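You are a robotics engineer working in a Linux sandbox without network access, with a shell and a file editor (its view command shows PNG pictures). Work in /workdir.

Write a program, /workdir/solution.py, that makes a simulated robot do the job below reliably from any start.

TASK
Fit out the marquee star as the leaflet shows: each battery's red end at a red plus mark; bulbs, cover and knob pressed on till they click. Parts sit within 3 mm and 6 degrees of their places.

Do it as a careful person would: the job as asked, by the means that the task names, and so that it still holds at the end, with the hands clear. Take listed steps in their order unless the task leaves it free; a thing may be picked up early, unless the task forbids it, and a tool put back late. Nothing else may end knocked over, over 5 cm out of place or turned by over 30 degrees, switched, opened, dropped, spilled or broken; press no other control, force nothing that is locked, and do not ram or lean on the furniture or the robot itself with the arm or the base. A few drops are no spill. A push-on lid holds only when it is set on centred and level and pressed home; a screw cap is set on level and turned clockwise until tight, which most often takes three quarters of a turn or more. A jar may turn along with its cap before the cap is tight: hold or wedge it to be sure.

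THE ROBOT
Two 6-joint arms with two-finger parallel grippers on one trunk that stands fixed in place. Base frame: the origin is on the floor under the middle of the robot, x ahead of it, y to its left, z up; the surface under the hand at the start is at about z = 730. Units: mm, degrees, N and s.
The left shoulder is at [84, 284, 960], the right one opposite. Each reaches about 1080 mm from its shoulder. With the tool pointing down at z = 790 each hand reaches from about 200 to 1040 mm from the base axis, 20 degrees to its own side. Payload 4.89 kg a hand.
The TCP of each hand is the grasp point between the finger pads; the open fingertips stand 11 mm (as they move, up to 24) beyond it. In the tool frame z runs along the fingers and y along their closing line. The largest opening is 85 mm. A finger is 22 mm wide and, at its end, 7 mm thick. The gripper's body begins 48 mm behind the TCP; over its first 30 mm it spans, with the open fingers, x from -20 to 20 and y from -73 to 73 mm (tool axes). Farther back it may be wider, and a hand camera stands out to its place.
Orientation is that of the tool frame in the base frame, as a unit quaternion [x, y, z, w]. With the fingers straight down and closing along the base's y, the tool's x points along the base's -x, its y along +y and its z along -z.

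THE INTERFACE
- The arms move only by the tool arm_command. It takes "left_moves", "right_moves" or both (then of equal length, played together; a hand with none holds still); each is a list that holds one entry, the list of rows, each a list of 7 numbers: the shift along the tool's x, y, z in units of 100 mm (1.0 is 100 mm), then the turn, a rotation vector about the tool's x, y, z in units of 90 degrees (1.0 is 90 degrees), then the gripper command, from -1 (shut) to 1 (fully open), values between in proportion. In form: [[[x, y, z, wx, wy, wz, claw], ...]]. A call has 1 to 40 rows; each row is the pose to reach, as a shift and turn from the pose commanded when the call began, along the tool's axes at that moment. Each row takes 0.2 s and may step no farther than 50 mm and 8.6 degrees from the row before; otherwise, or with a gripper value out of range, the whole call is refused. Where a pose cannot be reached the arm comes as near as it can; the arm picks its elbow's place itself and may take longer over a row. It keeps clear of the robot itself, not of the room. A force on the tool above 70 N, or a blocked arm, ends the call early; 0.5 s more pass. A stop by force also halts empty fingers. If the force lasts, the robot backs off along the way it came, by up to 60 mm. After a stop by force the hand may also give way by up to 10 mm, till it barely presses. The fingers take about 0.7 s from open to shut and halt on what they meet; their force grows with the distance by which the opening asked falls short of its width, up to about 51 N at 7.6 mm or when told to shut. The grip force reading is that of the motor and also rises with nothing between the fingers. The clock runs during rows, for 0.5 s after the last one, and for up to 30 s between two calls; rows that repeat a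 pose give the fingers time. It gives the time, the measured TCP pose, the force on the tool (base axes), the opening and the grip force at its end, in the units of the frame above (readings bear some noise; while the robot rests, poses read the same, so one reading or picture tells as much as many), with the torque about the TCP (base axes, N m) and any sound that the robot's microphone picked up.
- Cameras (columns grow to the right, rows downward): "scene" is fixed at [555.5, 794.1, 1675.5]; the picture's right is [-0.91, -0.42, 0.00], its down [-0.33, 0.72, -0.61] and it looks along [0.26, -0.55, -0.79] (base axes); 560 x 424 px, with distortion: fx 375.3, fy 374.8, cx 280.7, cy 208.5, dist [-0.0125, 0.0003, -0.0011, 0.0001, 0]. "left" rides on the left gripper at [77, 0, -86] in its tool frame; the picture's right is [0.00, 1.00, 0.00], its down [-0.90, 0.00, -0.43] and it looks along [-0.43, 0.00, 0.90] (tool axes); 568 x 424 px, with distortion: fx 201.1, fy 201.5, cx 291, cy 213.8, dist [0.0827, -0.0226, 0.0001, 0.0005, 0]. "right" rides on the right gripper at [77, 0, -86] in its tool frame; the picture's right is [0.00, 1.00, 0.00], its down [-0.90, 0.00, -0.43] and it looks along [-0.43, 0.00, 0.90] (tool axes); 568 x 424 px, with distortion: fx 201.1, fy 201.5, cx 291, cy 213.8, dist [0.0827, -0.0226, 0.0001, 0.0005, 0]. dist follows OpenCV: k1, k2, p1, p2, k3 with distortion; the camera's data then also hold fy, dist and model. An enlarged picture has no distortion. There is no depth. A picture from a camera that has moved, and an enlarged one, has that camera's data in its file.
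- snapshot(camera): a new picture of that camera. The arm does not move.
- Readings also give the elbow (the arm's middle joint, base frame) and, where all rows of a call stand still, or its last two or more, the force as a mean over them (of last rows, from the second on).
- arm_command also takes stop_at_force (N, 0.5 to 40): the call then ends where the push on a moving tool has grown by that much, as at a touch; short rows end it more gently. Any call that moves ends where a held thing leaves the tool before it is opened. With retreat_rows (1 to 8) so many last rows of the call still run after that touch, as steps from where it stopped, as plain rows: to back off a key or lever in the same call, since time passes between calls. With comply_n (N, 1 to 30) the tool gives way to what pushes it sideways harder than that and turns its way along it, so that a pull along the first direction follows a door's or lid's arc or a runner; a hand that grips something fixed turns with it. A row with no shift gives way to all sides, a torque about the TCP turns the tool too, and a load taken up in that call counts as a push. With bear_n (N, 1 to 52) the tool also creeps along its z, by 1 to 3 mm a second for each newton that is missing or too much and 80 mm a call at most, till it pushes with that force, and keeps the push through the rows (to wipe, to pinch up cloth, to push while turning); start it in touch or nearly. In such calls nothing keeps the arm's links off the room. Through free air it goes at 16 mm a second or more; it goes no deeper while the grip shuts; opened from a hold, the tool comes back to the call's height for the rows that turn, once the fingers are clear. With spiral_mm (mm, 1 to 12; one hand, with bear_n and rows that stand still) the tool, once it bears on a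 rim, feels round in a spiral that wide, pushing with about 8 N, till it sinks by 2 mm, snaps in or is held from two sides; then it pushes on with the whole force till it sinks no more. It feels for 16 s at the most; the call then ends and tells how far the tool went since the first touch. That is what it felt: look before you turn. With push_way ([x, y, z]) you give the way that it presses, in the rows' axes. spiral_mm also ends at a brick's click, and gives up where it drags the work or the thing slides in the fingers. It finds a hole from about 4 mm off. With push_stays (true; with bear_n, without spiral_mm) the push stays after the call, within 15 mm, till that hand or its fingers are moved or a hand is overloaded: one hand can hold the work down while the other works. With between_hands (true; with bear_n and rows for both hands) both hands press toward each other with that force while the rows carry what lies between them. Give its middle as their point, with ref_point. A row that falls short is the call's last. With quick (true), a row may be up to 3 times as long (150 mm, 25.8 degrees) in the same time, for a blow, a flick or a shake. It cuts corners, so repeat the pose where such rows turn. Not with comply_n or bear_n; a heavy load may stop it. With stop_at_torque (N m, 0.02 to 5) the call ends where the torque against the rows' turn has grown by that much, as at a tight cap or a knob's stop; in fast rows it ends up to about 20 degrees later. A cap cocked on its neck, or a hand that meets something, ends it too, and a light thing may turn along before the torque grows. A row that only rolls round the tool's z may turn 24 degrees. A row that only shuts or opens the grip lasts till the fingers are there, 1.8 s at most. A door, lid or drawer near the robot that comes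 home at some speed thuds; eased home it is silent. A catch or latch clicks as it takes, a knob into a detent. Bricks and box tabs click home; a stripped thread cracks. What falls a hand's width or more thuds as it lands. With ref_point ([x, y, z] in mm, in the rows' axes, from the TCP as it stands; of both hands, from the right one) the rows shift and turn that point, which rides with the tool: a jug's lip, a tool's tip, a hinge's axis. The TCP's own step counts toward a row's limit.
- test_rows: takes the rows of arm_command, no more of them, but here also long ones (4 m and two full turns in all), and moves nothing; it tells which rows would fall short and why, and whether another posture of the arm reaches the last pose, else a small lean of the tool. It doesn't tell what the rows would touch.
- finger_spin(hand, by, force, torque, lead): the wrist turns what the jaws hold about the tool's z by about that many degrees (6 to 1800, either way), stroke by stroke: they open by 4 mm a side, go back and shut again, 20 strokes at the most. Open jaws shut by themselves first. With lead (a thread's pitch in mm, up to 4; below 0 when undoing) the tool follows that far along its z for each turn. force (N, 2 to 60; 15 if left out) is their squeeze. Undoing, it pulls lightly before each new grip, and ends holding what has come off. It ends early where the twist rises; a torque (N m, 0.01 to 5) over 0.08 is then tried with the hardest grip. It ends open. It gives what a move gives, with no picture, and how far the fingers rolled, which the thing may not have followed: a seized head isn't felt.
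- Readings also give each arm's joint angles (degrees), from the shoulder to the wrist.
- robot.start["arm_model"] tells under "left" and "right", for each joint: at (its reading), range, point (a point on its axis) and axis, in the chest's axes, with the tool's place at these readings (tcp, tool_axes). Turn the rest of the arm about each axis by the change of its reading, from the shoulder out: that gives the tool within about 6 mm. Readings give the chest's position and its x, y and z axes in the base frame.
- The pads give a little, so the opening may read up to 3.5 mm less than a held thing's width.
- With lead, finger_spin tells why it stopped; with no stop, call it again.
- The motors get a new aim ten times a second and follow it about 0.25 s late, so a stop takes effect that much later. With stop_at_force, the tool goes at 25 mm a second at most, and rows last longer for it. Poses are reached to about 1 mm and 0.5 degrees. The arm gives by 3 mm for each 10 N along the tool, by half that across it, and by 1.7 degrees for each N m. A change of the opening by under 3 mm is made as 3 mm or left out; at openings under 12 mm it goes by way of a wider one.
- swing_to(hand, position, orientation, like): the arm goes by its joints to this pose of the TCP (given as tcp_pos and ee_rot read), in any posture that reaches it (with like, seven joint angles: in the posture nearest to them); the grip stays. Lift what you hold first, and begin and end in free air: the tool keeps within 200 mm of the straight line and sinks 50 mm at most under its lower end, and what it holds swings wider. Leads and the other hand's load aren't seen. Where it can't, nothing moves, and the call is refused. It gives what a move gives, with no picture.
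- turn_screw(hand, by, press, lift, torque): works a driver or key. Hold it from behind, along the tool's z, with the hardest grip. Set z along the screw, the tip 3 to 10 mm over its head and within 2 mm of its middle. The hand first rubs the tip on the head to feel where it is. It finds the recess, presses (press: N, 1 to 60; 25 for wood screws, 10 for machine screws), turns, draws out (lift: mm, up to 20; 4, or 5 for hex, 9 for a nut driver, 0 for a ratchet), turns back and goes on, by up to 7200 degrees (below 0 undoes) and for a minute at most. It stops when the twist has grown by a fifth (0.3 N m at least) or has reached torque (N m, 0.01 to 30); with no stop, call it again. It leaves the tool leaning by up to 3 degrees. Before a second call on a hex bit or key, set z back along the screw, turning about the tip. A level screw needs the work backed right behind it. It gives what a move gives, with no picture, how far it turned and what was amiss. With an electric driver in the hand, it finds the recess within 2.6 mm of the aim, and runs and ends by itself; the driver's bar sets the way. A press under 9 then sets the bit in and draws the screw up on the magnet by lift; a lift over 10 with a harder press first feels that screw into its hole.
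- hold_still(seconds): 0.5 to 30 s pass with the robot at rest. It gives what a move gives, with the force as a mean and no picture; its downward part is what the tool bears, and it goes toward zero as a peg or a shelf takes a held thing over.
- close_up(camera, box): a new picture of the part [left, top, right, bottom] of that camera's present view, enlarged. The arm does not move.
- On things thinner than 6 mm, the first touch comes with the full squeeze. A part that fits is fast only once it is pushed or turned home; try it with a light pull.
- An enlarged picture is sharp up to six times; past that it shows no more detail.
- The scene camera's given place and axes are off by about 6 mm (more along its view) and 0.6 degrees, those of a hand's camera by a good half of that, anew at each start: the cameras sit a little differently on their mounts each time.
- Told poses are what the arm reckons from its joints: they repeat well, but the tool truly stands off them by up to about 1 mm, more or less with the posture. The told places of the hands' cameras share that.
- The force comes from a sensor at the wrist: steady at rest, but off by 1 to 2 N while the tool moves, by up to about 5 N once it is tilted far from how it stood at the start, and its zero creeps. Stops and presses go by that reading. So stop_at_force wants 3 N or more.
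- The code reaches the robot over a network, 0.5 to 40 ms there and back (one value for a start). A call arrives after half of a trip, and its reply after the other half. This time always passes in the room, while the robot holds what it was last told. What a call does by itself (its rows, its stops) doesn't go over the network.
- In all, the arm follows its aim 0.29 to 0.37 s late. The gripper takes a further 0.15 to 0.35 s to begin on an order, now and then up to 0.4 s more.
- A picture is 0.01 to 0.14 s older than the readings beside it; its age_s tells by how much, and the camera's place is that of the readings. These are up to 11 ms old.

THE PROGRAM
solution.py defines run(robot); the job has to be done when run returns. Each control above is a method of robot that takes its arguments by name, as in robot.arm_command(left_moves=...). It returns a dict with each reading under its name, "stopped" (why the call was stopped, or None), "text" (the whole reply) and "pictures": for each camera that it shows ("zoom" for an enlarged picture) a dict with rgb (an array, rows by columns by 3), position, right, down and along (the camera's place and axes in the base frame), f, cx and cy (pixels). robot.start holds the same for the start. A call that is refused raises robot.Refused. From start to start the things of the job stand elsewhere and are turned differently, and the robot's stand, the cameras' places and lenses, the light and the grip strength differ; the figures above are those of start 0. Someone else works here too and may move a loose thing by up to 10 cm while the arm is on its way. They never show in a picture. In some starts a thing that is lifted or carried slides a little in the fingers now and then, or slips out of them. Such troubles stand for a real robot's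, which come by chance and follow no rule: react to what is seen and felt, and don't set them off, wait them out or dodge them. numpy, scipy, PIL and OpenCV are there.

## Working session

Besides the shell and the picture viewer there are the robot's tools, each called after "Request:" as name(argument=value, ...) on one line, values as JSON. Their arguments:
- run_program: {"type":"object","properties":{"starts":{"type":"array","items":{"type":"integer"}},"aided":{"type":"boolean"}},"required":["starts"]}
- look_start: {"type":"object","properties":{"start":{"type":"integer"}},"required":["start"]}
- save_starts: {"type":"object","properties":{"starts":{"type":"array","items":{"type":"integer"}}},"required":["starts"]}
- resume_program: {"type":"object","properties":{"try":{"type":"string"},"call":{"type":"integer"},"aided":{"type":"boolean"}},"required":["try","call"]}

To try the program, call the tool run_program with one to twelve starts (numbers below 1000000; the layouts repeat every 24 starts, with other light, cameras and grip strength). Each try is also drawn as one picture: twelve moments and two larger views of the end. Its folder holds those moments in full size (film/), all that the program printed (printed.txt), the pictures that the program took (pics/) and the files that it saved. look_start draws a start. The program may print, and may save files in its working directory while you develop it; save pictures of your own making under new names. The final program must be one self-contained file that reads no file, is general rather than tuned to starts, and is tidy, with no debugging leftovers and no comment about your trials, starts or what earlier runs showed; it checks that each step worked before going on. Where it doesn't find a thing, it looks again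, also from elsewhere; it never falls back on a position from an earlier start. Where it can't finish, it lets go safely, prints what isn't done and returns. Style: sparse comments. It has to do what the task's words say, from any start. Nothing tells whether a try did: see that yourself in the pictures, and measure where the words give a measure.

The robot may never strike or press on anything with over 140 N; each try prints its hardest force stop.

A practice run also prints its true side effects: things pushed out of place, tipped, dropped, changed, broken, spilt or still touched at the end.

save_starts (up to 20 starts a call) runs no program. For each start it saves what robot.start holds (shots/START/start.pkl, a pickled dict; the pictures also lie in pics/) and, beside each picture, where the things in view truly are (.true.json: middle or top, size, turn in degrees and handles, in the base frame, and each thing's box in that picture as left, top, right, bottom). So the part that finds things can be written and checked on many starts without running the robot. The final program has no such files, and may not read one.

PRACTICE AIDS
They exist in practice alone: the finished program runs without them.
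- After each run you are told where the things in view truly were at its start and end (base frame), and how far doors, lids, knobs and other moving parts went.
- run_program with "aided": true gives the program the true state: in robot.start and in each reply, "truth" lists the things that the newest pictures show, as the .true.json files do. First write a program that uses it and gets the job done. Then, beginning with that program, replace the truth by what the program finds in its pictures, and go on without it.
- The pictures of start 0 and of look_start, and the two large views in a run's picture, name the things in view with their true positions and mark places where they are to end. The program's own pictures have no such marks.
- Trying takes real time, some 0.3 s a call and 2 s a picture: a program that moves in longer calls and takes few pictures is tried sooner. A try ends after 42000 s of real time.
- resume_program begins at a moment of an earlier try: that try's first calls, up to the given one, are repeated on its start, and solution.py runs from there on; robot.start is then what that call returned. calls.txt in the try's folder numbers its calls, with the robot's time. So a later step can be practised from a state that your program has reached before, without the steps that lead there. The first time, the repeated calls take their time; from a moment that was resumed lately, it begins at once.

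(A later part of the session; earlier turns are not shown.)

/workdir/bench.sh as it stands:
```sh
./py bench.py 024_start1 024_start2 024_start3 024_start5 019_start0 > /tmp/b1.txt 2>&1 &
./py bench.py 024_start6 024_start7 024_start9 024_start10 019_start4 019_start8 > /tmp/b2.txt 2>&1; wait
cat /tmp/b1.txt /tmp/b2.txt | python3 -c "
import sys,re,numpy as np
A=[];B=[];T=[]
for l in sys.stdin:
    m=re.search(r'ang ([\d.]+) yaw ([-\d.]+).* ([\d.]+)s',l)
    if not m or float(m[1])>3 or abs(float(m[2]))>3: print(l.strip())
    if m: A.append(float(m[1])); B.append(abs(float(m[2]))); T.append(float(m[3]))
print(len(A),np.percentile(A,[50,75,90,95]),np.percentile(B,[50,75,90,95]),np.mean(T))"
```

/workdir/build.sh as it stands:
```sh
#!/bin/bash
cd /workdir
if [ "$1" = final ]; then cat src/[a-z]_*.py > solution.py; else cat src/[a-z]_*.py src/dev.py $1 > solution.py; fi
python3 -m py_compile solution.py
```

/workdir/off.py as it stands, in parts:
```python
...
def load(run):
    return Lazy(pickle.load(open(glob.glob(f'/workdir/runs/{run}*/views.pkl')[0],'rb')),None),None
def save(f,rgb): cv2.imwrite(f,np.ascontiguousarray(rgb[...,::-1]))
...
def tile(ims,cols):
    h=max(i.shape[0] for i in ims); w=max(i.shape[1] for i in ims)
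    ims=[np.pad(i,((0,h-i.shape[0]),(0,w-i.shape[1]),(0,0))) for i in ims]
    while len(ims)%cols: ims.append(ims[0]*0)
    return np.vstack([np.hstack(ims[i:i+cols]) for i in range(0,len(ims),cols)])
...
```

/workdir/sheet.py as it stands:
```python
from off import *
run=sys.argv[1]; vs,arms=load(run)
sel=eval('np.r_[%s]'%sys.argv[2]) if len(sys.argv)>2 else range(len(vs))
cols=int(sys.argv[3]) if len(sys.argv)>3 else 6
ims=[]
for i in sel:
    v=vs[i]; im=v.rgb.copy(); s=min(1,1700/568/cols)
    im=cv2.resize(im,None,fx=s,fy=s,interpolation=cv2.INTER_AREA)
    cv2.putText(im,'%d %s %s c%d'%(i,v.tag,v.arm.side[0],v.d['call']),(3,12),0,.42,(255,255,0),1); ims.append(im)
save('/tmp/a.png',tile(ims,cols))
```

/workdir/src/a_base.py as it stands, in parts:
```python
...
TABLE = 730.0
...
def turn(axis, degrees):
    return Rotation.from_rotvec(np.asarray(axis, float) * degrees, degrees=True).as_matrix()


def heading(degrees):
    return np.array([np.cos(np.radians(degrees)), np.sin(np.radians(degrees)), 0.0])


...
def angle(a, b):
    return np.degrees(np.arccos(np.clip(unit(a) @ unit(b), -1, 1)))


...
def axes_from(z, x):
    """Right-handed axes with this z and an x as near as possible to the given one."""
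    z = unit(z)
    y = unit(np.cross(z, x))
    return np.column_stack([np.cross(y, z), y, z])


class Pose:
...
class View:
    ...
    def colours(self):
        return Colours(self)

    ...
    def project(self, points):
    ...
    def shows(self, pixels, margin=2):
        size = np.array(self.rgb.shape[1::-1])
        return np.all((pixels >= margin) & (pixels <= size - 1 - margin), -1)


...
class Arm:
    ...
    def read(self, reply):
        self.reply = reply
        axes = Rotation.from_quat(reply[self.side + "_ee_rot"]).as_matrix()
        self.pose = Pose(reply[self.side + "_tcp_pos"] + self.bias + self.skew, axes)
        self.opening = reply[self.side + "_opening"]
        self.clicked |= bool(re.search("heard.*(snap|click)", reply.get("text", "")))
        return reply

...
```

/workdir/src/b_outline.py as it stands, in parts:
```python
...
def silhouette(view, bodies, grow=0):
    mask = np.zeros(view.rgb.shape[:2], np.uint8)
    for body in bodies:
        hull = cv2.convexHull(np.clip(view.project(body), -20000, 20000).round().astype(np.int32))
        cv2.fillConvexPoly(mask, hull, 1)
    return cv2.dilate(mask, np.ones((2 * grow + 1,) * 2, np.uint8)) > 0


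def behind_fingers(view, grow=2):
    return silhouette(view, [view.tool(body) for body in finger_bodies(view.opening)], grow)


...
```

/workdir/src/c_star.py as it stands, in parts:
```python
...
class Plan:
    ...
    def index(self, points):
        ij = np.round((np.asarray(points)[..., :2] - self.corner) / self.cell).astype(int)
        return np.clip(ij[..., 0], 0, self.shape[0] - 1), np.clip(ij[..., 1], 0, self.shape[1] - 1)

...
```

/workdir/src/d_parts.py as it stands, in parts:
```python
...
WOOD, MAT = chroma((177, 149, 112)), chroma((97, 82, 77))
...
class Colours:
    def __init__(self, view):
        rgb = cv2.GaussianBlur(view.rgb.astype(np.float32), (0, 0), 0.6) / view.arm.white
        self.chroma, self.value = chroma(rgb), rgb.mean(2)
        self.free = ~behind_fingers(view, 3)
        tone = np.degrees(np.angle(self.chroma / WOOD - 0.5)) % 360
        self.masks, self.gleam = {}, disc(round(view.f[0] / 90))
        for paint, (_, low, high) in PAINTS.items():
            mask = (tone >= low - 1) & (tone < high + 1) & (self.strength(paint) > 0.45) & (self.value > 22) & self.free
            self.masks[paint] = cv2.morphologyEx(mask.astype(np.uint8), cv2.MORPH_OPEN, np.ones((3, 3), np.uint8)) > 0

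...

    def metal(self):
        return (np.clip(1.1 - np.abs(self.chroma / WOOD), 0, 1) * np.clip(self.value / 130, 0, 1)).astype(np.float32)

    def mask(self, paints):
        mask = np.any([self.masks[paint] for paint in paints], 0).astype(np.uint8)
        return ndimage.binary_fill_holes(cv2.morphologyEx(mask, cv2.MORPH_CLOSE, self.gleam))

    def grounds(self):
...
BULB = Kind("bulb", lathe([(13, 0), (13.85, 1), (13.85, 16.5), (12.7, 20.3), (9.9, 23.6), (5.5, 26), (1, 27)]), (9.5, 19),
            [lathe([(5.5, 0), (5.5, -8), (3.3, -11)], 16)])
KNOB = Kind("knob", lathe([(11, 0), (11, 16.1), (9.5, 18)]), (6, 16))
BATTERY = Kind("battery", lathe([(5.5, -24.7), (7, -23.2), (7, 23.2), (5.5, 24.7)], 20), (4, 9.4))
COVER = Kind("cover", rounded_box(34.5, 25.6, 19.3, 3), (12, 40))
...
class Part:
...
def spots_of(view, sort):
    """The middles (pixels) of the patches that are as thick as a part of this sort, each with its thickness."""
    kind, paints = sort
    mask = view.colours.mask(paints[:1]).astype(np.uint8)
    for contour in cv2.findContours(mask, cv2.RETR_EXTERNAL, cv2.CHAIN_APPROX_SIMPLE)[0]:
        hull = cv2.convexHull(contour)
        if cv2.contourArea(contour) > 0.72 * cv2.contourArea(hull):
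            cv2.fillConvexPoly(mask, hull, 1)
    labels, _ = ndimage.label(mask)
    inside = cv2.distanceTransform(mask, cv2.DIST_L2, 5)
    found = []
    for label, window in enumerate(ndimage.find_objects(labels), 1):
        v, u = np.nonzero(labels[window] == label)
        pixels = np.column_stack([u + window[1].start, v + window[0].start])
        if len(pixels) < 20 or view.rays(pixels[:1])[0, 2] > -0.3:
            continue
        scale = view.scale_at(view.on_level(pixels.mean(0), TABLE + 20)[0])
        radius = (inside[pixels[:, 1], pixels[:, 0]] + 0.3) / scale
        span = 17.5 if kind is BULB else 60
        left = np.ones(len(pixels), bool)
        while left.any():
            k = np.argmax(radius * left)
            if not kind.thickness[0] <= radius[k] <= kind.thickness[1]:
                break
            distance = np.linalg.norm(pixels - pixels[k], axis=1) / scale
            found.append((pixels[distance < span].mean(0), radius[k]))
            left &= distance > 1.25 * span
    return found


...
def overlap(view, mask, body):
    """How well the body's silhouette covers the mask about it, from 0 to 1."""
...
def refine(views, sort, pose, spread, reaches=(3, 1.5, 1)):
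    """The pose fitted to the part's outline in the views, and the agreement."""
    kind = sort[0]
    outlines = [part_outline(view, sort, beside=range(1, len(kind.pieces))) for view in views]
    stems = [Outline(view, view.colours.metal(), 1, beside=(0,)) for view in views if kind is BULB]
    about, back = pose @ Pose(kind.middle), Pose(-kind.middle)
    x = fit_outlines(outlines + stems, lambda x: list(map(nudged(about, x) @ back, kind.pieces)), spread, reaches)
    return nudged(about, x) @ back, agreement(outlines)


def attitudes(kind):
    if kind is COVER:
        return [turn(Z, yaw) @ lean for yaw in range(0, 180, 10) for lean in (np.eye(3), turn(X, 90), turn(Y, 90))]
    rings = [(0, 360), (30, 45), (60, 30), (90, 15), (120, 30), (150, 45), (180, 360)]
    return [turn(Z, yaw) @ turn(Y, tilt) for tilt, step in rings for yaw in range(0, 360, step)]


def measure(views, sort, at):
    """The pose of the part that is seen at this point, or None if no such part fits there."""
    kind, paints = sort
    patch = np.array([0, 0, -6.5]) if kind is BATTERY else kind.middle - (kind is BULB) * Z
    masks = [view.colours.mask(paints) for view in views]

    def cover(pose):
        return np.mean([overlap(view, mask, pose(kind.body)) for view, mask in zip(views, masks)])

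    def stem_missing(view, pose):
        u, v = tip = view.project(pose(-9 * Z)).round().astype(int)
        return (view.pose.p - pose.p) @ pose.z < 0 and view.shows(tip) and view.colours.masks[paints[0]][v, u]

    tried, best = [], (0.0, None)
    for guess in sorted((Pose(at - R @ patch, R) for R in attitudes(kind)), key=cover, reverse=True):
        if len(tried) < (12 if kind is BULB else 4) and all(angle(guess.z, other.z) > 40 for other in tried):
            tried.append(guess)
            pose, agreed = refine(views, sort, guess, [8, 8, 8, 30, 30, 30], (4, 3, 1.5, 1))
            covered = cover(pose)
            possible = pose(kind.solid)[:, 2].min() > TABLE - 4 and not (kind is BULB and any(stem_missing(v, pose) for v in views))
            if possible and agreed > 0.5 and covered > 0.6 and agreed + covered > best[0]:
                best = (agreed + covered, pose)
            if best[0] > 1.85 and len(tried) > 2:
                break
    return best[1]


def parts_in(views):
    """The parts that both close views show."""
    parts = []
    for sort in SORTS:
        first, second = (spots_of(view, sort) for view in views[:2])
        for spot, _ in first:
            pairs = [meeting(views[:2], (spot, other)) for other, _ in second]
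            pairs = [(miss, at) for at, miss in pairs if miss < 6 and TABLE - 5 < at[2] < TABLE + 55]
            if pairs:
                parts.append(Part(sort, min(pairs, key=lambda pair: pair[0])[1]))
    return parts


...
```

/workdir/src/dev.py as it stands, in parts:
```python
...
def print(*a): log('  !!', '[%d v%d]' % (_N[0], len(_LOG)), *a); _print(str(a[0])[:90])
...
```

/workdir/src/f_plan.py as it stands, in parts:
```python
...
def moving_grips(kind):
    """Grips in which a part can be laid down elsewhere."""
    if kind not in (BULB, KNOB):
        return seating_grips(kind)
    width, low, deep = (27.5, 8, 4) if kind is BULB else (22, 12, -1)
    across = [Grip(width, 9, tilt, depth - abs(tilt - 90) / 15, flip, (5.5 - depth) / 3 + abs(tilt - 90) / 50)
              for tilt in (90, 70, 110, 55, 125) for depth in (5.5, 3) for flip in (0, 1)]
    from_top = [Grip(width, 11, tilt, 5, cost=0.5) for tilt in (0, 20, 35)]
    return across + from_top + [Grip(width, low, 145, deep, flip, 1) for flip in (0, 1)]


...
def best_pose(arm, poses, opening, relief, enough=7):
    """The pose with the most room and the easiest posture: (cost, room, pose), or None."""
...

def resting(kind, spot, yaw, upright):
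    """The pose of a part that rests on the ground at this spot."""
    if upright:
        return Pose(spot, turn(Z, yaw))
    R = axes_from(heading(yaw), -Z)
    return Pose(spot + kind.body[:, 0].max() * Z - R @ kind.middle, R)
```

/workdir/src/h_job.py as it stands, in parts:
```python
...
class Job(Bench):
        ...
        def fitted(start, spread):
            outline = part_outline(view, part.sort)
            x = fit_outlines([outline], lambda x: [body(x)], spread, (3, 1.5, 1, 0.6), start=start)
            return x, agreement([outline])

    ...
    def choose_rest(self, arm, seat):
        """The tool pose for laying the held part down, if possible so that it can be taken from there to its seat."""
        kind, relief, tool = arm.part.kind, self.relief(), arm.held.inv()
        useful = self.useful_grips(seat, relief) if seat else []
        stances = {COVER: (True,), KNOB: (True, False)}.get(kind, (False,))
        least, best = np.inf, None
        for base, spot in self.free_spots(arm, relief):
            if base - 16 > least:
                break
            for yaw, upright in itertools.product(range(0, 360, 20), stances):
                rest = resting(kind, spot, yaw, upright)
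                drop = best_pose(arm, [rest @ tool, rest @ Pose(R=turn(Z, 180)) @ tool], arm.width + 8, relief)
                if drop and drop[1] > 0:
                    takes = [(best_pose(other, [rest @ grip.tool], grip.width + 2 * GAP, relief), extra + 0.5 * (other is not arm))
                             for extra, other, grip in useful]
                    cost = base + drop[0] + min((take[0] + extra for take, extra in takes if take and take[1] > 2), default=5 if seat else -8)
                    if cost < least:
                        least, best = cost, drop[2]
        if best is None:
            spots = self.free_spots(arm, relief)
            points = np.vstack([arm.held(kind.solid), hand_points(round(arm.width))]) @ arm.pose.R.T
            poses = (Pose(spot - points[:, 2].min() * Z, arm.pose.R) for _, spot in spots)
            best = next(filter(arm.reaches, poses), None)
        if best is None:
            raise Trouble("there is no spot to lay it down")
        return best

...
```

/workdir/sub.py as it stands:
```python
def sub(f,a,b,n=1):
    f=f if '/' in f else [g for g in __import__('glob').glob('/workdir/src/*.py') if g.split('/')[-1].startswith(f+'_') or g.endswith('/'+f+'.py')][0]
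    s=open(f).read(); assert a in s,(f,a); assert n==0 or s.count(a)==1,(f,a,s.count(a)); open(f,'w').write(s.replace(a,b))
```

View /tmp/a.png

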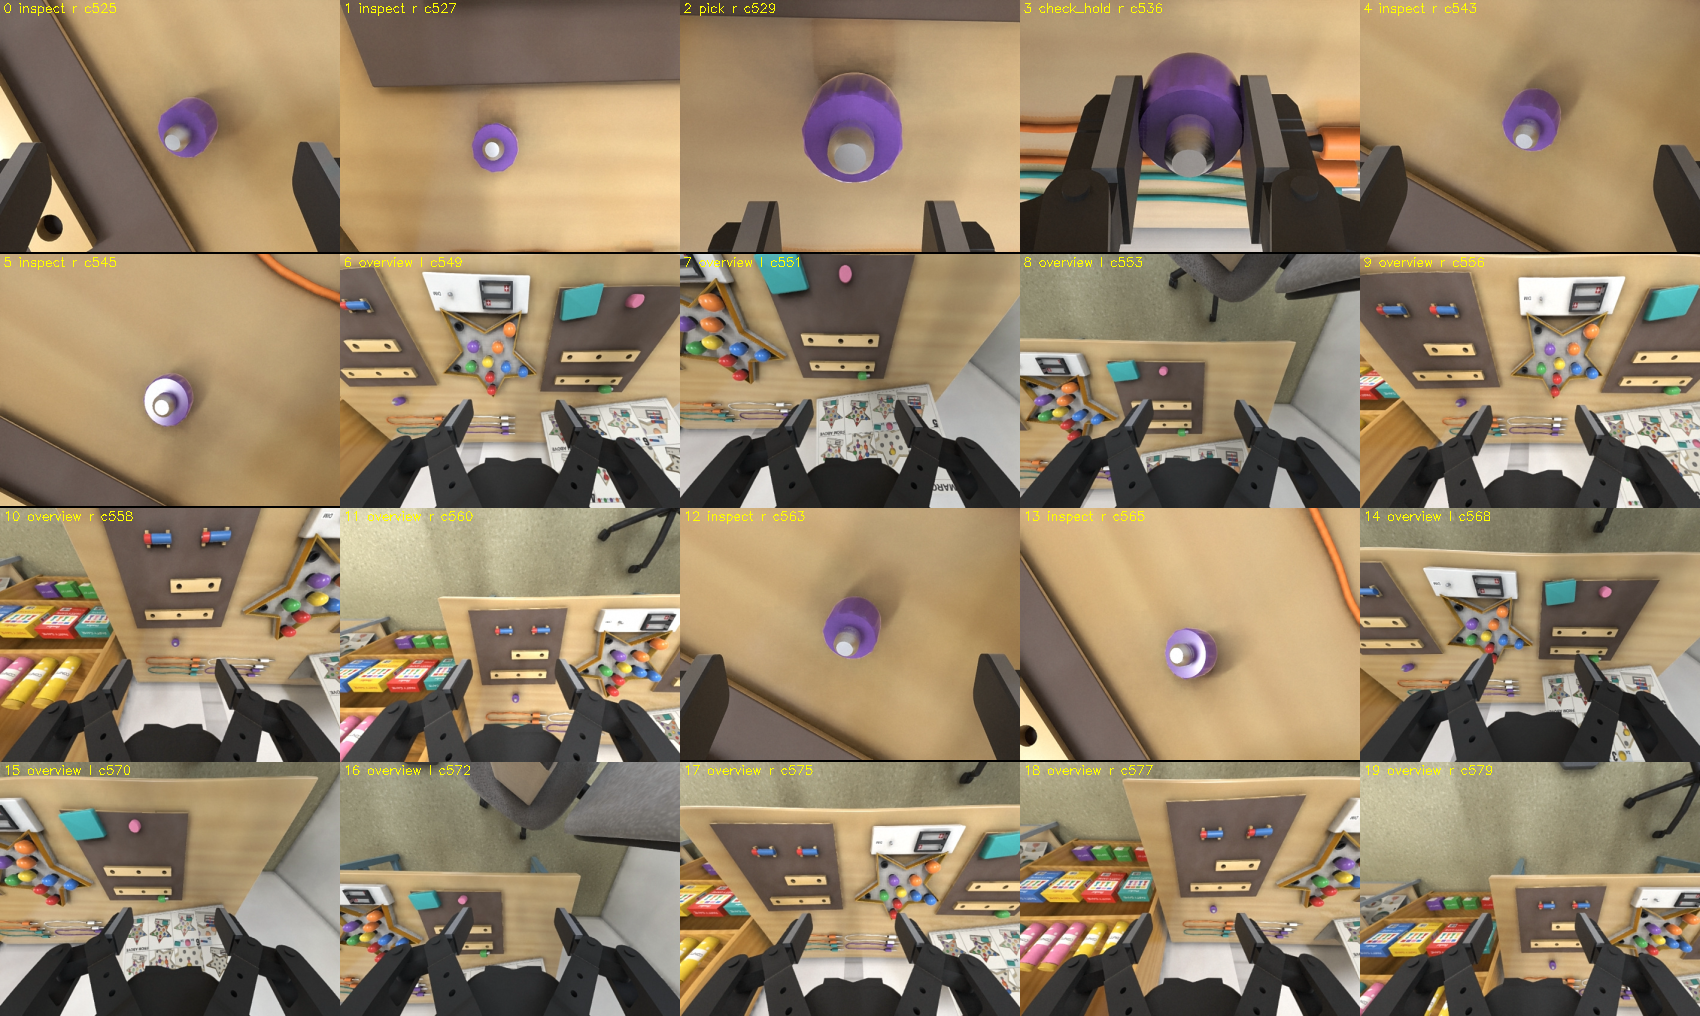

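```bash
cd /workdir && cut -c1-200 runs/031_start10/log.txt | sed -n '50,75p'; cat > /tmp/e.py <<'E'
from sub import sub
sub('d','''    mask = view.colours.mask(paints[:1]).astype(np.uint8)
    for contour in cv2.findContours(mask, cv2.RETR_EXTERNAL, cv2.CHAIN_APPROX_SIMPLE)[0]:
        hull = cv2.convexHull(contour)
        if cv2.contourArea(contour) > 0.72 * cv2.contourArea(hull):
            cv2.fillConvexPoly(mask, hull, 1)
    labels, _ = ndimage.label(mask)
    inside = cv2.distanceTransform(mask, cv2.DIST_L2, 5)
''','''    mask = view.colours.mask(paints[:1])
    labels, _ = ndimage.label(mask)
    inside = cv2.distanceTransform(mask.astype(np.uint8), cv2.DIST_L2, 5)
''')
sub('d','''        mask = np.any([self.masks[paint] for paint in paints], 0).astype(np.uint8)
        return ndimage.binary_fill_holes(cv2.morphologyEx(mask, cv2.MORPH_CLOSE, self.gleam))
''','''        """Where these paints are, with the gaps filled that gleams and stems leave in them."""
        mask = np.any([self.masks[paint] for paint in paints], 0).astype(np.uint8)
        mask = cv2.morphologyEx(mask, cv2.MORPH_CLOSE, self.gleam)
        hulls = np.zeros_like(mask)
        for contour in cv2.findContours(mask, cv2.RETR_EXTERNAL, cv2.CHAIN_APPROX_SIMPLE)[0]:
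            hull = cv2.convexHull(contour)
            if cv2.contourArea(contour) > 0.35 * cv2.contourArea(hull):
                cv2.fillConvexPoly(hulls, hull, 1)
        mask |= hulls & (self.metal > 0.5)
        return ndimage.binary_fill_holes(cv2.morphologyEx(mask, cv2.MORPH_CLOSE, self.gleam))
''')
sub('d','''    def metal(self):
        return (np.clip(1.1 - np.abs(self.chroma / WOOD), 0, 1) * np.clip(self.value / 130, 0, 1)).astype(np.float32)

''','')
sub('d','''        self.free = ~behind_fingers(view, 3)
''','''        self.metal = (np.clip(1.1 - np.abs(self.chroma / WOOD), 0, 1) * np.clip(self.value / 130, 0, 1)).astype(np.float32)
        self.free = ~behind_fingers(view, 3)
''')
sub('d','view.colours.metal()','view.colours.metal')
sub('d','''    def stem_missing(view, pose):
        u, v = tip = view.project(pose(-9 * Z)).round().astype(int)
        return (view.pose.p - pose.p) @ pose.z < 0 and view.shows(tip) and view.colours.masks[paints[0]][v, u]

''','')
sub('d','''            possible = pose(kind.solid)[:, 2].min() > TABLE - 4 and not (kind is BULB and any(stem_missing(v, pose) for v in views))
            if possible and agreed > 0.5 and covered > 0.6 and agreed + covered > best[0]:
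                best = (agreed + covered, pose)
            if best[0] > 1.85 and len(tried) > 2:
''','''            score = agreed + covered + 0.5 * np.mean([stem_shown(view, paints[0], pose) if kind is BULB else 0 for view in views])
            if agreed > 0.5 and covered > 0.6 and score > best[0] and pose(kind.solid)[:, 2].min() > TABLE - 4:
                best = (score, pose)
            if best[0] > 2.05 and len(tried) > 2:
''')
sub('d','''def measure(views''','''def stem_shown(view, paint, pose):
    """From 1 where the view has metal in the place of the bulb's stem, by 0 where that is hidden, to -1 where it has paint."""
    body, stem = (silhouette(view, [pose(piece)]) for piece in BULB.pieces)
    bare = stem & (~body | ((view.pose.p - pose.p) @ pose.z < 0))
    return np.sum(view.colours.metal[bare] - view.colours.masks[paint][bare]) / max(stem.sum(), 1)


def measure(views''')
sub('f','''def resting(kind, spot, yaw, upright):
    """The pose of a part that rests on the ground at this spot."""
    if upright:
        return Pose(spot, turn(Z, yaw))
    R = axes_from(heading(yaw), -Z)
    return Pose(spot + kind.body[:, 0].max() * Z - R @ kind.middle, R)''','''def resting(kind, spot, yaw, tilt):
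    """The pose of a part that touches the ground at this spot, with its axis that far from upright."""
    R = turn(Z, yaw) @ turn(Y, tilt)
    return Pose(spot - R @ kind.middle - ((kind.solid - kind.middle) @ R[2]).min() * Z, R)''')
sub('f','''for tilt in (0, 20, 35)]
''','''for tilt in (0, 20, 35)[kind is BULB:]]
''')
sub('h','''        stances = {COVER: (True,), KNOB: (True, False)}.get(kind, (False,))
''','''        # The tilts at which it may be let go, each with the one at which it comes to rest.
        stances = {COVER: [(0, 0)], KNOB: [(0, 0), (90, 90)], BULB: [(90, 90), (65, 90), (108, 90)], BATTERY: [(90, 90)]}[kind]
''')
sub('h','''            for yaw, upright in itertools.product(range(0, 360, 20), stances):
                rest = resting(kind, spot, yaw, upright)
                drop = best_pose(arm, [rest @ tool, rest @ Pose(R=turn(Z, 180)) @ tool], arm.width + 8, relief)
''','''            for yaw, tilts in itertools.product(range(0, 360, 20), stances):
                loose, rest = (resting(kind, spot, yaw, tilt) for tilt in tilts)
                drop = best_pose(arm, [loose @ tool, loose @ Pose(R=turn(Z, 180)) @ tool], arm.width + 8, relief)
''')
sub('h','''                    cost = base + drop[0] + min((take[0] + extra for take, extra in takes if take and take[1] > 2), default=5 if seat else -8)
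''','''                    cost = min((take[0] + extra for take, extra in takes if take and take[1] > 2), default=5 if seat else -8)
                    cost += base + drop[0] + abs(tilts[0] - tilts[1]) / 8
''')
E
PYTHONPATH=. python3 /tmp/e.py; ./build.sh; bash bench.sh; cat > /tmp/k.py <<'E'
from off import *
vs,_=load('031_start10')
for i in (0,4,12,20,24,28,32,34):
    views=vs[i:i+2]
    for p in parts_in(views):
        pose=measure(views,p.sort,p.at); print(i,[v.tag for v in views],p.paints,p.at,pose and (pose(BULB.middle),pose.z))
E
./py /tmp/k.py
```

```text
    [716] lay_down [ 0.4 -0.2 24.1] F[ 0.4 -0.6  0.2] 
  check_hold v61 [ 0.2  0.  -0.   0.   0.1 -0. ] 79.1 27.2
    [718] lay_down [-0.2 -0.8  5.8] F[-0.2 -0.6  0.1] 
    [719] lay_down [-0.3  0.2 -0.6] F[ 0.7 -1.2  1. ] 
  choose_pick v63 [901. 605. 743.] [-0.18 -0.98 -0.02] ('left', True, array([ 0.15,  0.82, -0.56]), np.float64(-3.8), np.float64(4.1))
    [727] pick [ 0.4  0.2 33.6] F[ 1.9  0.4 -0.4] 
    [730] pick [ 0.2  0.6 -0.1] F[ 1.7 -0.1  0.8] 
  pick v64 [ 0.2  0.4 -0. ] 100.0 28.1
  check_hold v65 [ 0.5  0.  -0.3  0.  -1.  -0. ] 100.0 27.2
  track_star v66 [-0.2 -0.1  0.4 -0.1] 82.3 246
    [739] set_in [0.1 0.2 1.4] F[3.4 2.5 0.5] 
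    [744] touch [0.  0.3 2.4] F[1.9 0.  1. ] 
    [745] bear 24 h 1.1 F[-1.1  4.3 24.3] ['heard: snap']
== outer purple bulb [call 746, view 66]
  !! [786 v84] outer purple bulb: no such part was found
  sight_star v85 True [ 1.4 -1.1  0.2 -0.1] 79.7 [891.42 112.94 730.16] -0.4599659340373823
  !! [792 v85] not done: outer purple bulb, far battery, near battery, knob, cover
  !! [792 v85] real 477 cpu 37 views 85
024_start2 26 red [846.0, 489.0, 758.0] 0 ang 3.7 yaw 0.0 d [0.9 0.  0.9] 0.9s
024_start2 82 blue [847.0, 414.0, 758.0] 0 ang 3.4 yaw 0.0 d [ 1.   0.4 -0. ] 1.0s
024_start5 80 red [785.0, 485.0, 758.0] 0 ang 5.1 yaw 0.0 d [0.9 1.2 0.1] 0.8s
024_start6 54 green [760.0, -208.0, 758.0] 0 ang 4.4 yaw 0.0 d [0.3 1.5 0.3] 0.9s
024_start6 79 orange [866.0, -198.0, 753.0] 97 ang 9.8 yaw 0.0 d [-0.4  1.7 -0.1] 0.2s
024_start9 26 red [837.0, -226.0, 754.0] 99 ang 16.9 yaw 0.0 d [ 0.2  1.  -0.9] 0.2s
019_start4 81 orange [746.0, 424.0, 753.0] 90 ang 4.5 yaw -0.7 d [-1.3 -0.3 -0. ] 0.8s
112 [0.9   1.6   2.4   3.535] [0.4   0.9   1.4   1.545] 0.3008928571428572
0 ['inspect', 'inspect'] ('purple',) [1030.64 -270.16  747.66] (array([1033.35, -269.95,  742.59]), array([ 0.48,  0.01, -0.88]))
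12 ['inspect', 'inspect'] ('purple',) [1054.96 -212.06  748.74] (array([1054.22, -212.47,  749.51]), array([-0.44, -0.04,  0.9 ]))
20 ['inspect', 'inspect'] ('purple',) [1054.56 -212.38  750.1 ] (array([1054.  , -212.46,  749.69]), array([-0.46, -0.05,  0.89]))
24 ['inspect', 'inspect'] ('purple',) [1054.5  -212.15  749.62] (array([1054.  , -212.22,  749.59]), array([-0.46, -0.04,  0.89]))
28 ['inspect', 'inspect'] ('purple',) [1055.13 -211.05  749.3 ] (array([1058.57, -210.62,  742.39]), array([ 0.49,  0.07, -0.87]))
32 ['inspect', 'inspect'] ('purple',) [1054.87 -211.7   749.93] (array([1054.3 , -211.84,  750.09]), array([-0.45, -0.04,  0.89]))
```

```bash
cd /workdir && cat > /tmp/k.py <<'E'
from off import *
vs,_=load('031_start10')
import builtins
old=refine
def refine(views,sort,guess,*a):
    pose,ag=old(views,sort,guess,*a)
    masks=[v.colours.mask(sort[1]) for v in views]
    print('   ',guess.z,'->',pose.z,pose(BULB.middle),'%.2f'%ag,'%.2f'%np.mean([overlap(v,m,pose(BULB.body)) for v,m in zip(views,masks)]),np.round([stem_shown(v,'purple',pose) for v in views],2))
    return pose,ag
import off; off.refine=refine
ims=[]
for i in (12,24):
    views=vs[i:i+2]
    for p in parts_in(views):
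        pose=measure(views,p.sort,p.at)
    for v in views:
        u,w=v.project(p.at).astype(int); c=lambda im: cv2.resize(im[w-70:w+70,u-70:u+70],None,fx=2,fy=2)
        ims+= [c(v.rgb), c(np.dstack([v.colours.mask(('purple',))*255,v.colours.masks['purple']*255,v.colours.metal*255]).astype(np.uint8))]
save('/tmp/a.png',tile(ims,4))
E
./py /tmp/k.py
```

```text
    [0. 0. 1.] -> [-0.37 -0.05  0.93] [1054.21 -212.45  749.43] 0.93 0.92 [0. 0.]
    [-0.5   0.87  0.  ] -> [-0.57  0.82  0.02] [1053.56 -211.98  749.48] 0.66 0.86 [0.05 0.02]
    [0.97 0.26 0.  ] -> [0.98 0.18 0.  ] [1058.52 -212.26  742.35] 0.68 0.80 [ 0.26 -0.08]
    [-0.97  0.26  0.  ] -> [-0.99  0.17  0.01] [1053.54 -212.27  749.01] 0.69 0.86 [-0.18  0.14]
    [ 0.  0. -1.] -> [ 0.12  0.05 -0.99] [1055.24 -211.97  740.71] 0.69 0.91 [-0.05  0.18]
    [ 0.87 -0.5   0.  ] -> [ 0.83 -0.5   0.26] [1058.18 -212.59  743.82] 0.66 0.84 [0.03 0.07]
    [-0.75 -0.43 -0.5 ] -> [-0.89 -0.43 -0.18] [1053.66 -212.74  748.91] 0.67 0.86 [-0.29  0.16]
    [-0. -1.  0.] -> [ 0.02 -0.98 -0.19] [1056.01 -214.25  750.57] 0.49 0.83 [-0.12  0.07]
    [0.26 0.97 0.  ] -> [-0.01  1.   -0.03] [1054.25 -211.56  748.95] 0.56 0.84 [0.01 0.04]
    [-0.75 -0.43  0.5 ] -> [-0.44 -0.04  0.9 ] [1054.22 -212.47  749.51] 0.99 0.90 [0. 0.]
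    [ 0.43 -0.75 -0.5 ] -> [ 0.57 -0.76 -0.32] [1058.06 -212.41  742.04] 0.54 0.80 [-0.24 -0.1 ]
    [ 0.43 -0.75  0.5 ] -> [ 0.22 -0.41  0.88] [1056.1  -214.12  750.97] 0.66 0.84 [0. 0.]
    [0. 0. 1.] -> [0.09 0.09 0.99] [1055.09 -211.63  753.98] 0.65 0.87 [0. 0.]
    [0.97 0.26 0.  ] -> [ 0.97  0.24 -0.09] [1057.82 -211.78  745.14] 0.65 0.84 [-0.1  -0.05]
    [ 0.  0. -1.] -> [-0.09 -0.08 -0.99] [1054.14 -212.37  745.69] 0.65 0.87 [-0.6   0.32]
    [-0.97 -0.26  0.  ] -> [-0.97 -0.21 -0.14] [1053.39 -212.44  749.83] 0.68 0.87 [0.08 0.14]
    [0.26 0.97 0.  ] -> [ 0.34  0.94 -0.02] [1056.3  -211.11  749.08] 0.44 0.83 [-0.06 -0.14]
    [ 0.87 -0.5   0.  ] -> [ 0.86 -0.41  0.3 ] [1058.33 -212.21  742.95] 0.71 0.84 [-0.03  0.03]
    [-0. -1.  0.] -> [-0.11 -0.99 -0.08] [1054.2  -213.15  749.28] 0.50 0.86 [0.03 0.06]
    [-0.5   0.87  0.  ] -> [-0.7   0.69 -0.19] [1053.53 -211.84  749.56] 0.63 0.86 [ 0.05 -0.08]
    [-0.43 -0.75 -0.5 ] -> [-0.59 -0.71 -0.39] [1053.64 -212.78  748.82] 0.65 0.86 [-0.17  0.07]
    [-0.75  0.43 -0.5 ] -> [-0.86  0.47 -0.21] [1053.46 -211.96  749.65] 0.73 0.87 [ 0.1  -0.07]
    [-0.43 -0.75  0.5 ] -> [-0.45 -0.05  0.89] [1053.99 -212.27  749.78] 0.99 0.91 [0. 0.]
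    [-0.75  0.43  0.5 ] -> [-0.46 -0.04  0.89] [1054.   -212.22  749.59] 0.99 0.91 [0. 0.]
```

View /tmp/a.png

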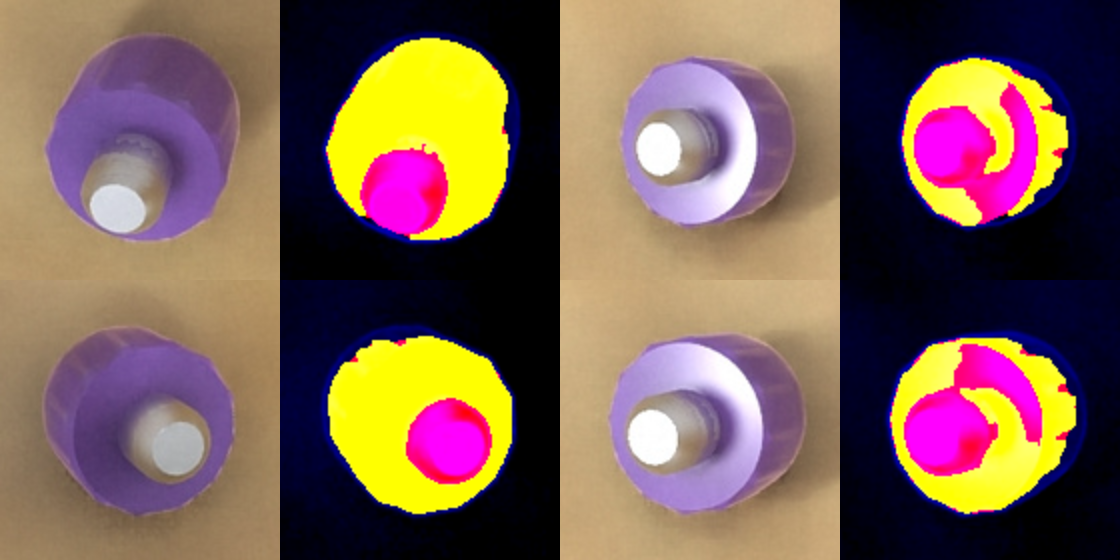

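```bash
cd /workdir && cat > /tmp/e.py <<'E'
s=open('src/d_parts.py').read()
a=s.index('    tried, best = [], (0.0, None)'); b=s.index('def parts_in')
s=s[:a]+'''    def fitted(guess):
        pose, agreed = refine(views, sort, guess, [8, 8, 8, 30, 30, 30], (4, 3, 1.5, 1))
        covered = cover(pose)
        stem = np.mean([stem_shown(view, paints[0], pose) for view in views]) if kind is BULB else 0
        likely = agreed > 0.5 and covered > 0.6 and pose(kind.solid)[:, 2].min() > TABLE - 4
        return likely * (agreed + covered + stem / 2), pose

    tried, fits = [], []
    for guess in sorted((Pose(at - R @ patch, R) for R in attitudes(kind)), key=cover, reverse=True):
        if len(tried) < (10 if kind is BULB else 4) and all(angle(guess.z, other.z) > 40 for other in tried):
            tried.append(guess)
            fits.append(fitted(guess))
            if kind is BULB:
                fits.append(fitted(fits[-1][1] @ Pose(19 * Z, turn(X, 180))))
            if len(tried) > 2 and max(score for score, _ in fits) > 2.05:
                break
    score, pose = max(fits, key=lambda fit: fit[0])
    return pose if score else None


'''+s[b:]
open('src/d_parts.py','w').write(s)
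E
PYTHONPATH=. python3 /tmp/e.py; ./build.sh; bash bench.sh; cat > /tmp/k.py <<'E'
from off import *
vs,_=load('031_start10')
for i in (0,4,12,20,24,28,32,34):
    views=vs[i:i+2]
    for p in parts_in(views):
        pose=measure(views,p.sort,p.at); print(i,[v.tag for v in views],p.paints,p.at,pose and (pose(BULB.middle),pose.z))
E
./py /tmp/k.py; ./py sheet.py 031_start10 '4,5,34,35,55,56,57,58' 4
```

```text
024_start5 80 red [785.0, 485.0, 758.0] 0 ang 5.1 yaw 0.0 d [0.9 1.2 0.1] 1.3s
024_start6 35 blue [788.0, 380.0, 758.0] 0 ang 4.8 yaw 0.0 d [-0.   1.2  0.2] 1.6s
024_start6 54 green [760.0, -208.0, 758.0] 0 ang 4.4 yaw 0.0 d [0.3 1.5 0.3] 1.4s
024_start6 79 orange [866.0, -198.0, 753.0] 97 ang 9.8 yaw 0.0 d [-0.4  1.7 -0.1] 0.4s
024_start9 26 red [837.0, -226.0, 754.0] 99 ang 16.9 yaw 0.0 d [ 0.2  1.  -0.9] 0.4s
112 [0.8   1.525 2.4   3.   ] [0.4   0.9   1.4   1.545] 0.5375000000000001
0 ['inspect', 'inspect'] ('purple',) [1030.64 -270.16  747.66] (array([1033.33, -269.95,  742.61]), array([ 0.47,  0.01, -0.88]))
12 ['inspect', 'inspect'] ('purple',) [1054.96 -212.06  748.74] (array([1057.91, -212.17,  742.41]), array([ 0.45,  0.04, -0.89]))
20 ['inspect', 'inspect'] ('purple',) [1054.56 -212.38  750.1 ] (array([1058.1 , -212.17,  742.45]), array([ 0.49,  0.03, -0.87]))
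24 ['inspect', 'inspect'] ('purple',) [1054.5  -212.15  749.62] (array([1054.  , -212.26,  749.47]), array([-0.46, -0.05,  0.89]))
28 ['inspect', 'inspect'] ('purple',) [1055.13 -211.05  749.3 ] (array([1058.57, -210.62,  742.39]), array([ 0.49,  0.07, -0.87]))
32 ['inspect', 'inspect'] ('purple',) [1054.87 -211.7   749.93] (array([1054.35, -211.89,  749.63]), array([-0.45, -0.05,  0.89]))
```

View /tmp/a.png

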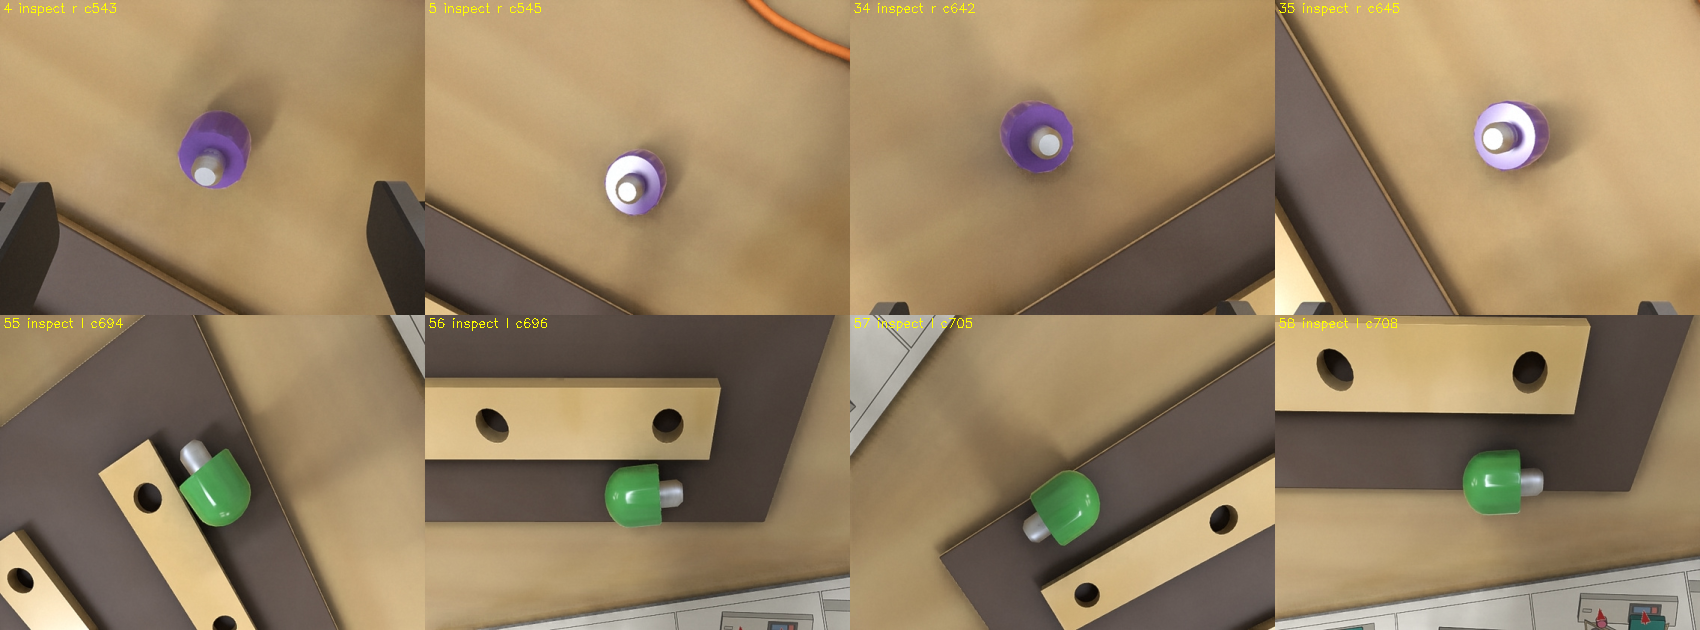

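```bash
cd /workdir && cat > /tmp/k.py <<'E'
from off import *
vs,_=load('031_start10')
old=refine
def refine(views,sort,guess,*a):
    pose,ag=old(views,sort,guess,*a)
    masks=[v.colours.mask(sort[1]) for v in views]
    if guess.z[2]<-0.6 or ag>.8: print('   ',guess.z,guess(BULB.middle),'->',pose.z,pose(BULB.middle),'%.2f'%ag,'%.2f'%np.mean([overlap(v,m,pose(BULB.body)) for v,m in zip(views,masks)]),np.round([stem_shown(v,'purple',pose) for v in views],2),pose(BULB.solid)[:,2].min().round(1))
    return pose,ag
import off; off.refine=refine
for i in (24,32):
    views=vs[i:i+2]; print(i)
    for p in parts_in(views):
        pose=measure(views,p.sort,p.at)
for i in (4,34):
    for v in vs[i:i+2]: print(i,spots_of(v,(BULB,('purple',))))
E
./py /tmp/k.py
```

```text
24
    [-0.09 -0.09 -0.99] [1054.36 -212.34  746.04] -> [-0.1  -0.08 -0.99] [1054.19 -212.47  745.24] 0.66 0.88 [-0.61  0.31] 731.7
    [-0.97 -0.24  0.09] [1050.09 -213.7   745.9 ] -> [-0.46 -0.05  0.89] [1054.   -212.26  749.47] 0.99 0.91 [0. 0.] 726.2
    [ 0.  0. -1.] [1054.5  -212.15  748.62] -> [-0.09 -0.08 -0.99] [1054.14 -212.37  745.69] 0.65 0.87 [-0.6   0.32] 732.2
32
    [-0.08 -0.07 -0.99] [1054.76 -211.87  745.27] -> [-0.1  -0.07 -0.99] [1054.55 -212.    744.36] 0.66 0.88 [-0.61  0.08] 730.8
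    [-0.86 -0.41  0.3 ] [1051.59 -214.27  745.02] -> [-0.45 -0.05  0.89] [1054.35 -211.89  749.63] 0.99 0.91 [0. 0.] 726.3
    [ 0.  0. -1.] [1054.87 -211.7   748.93] -> [-0.11 -0.07 -0.99] [1054.47 -212.02  744.85] 0.66 0.88 [-0.63  0.08] 731.3
4 [(array([286.57, 201.16]), np.float64(13.455254340166778))]
4 []
34 [(array([250.58, 183.03]), np.float64(13.722929028980388))]
34 []
```

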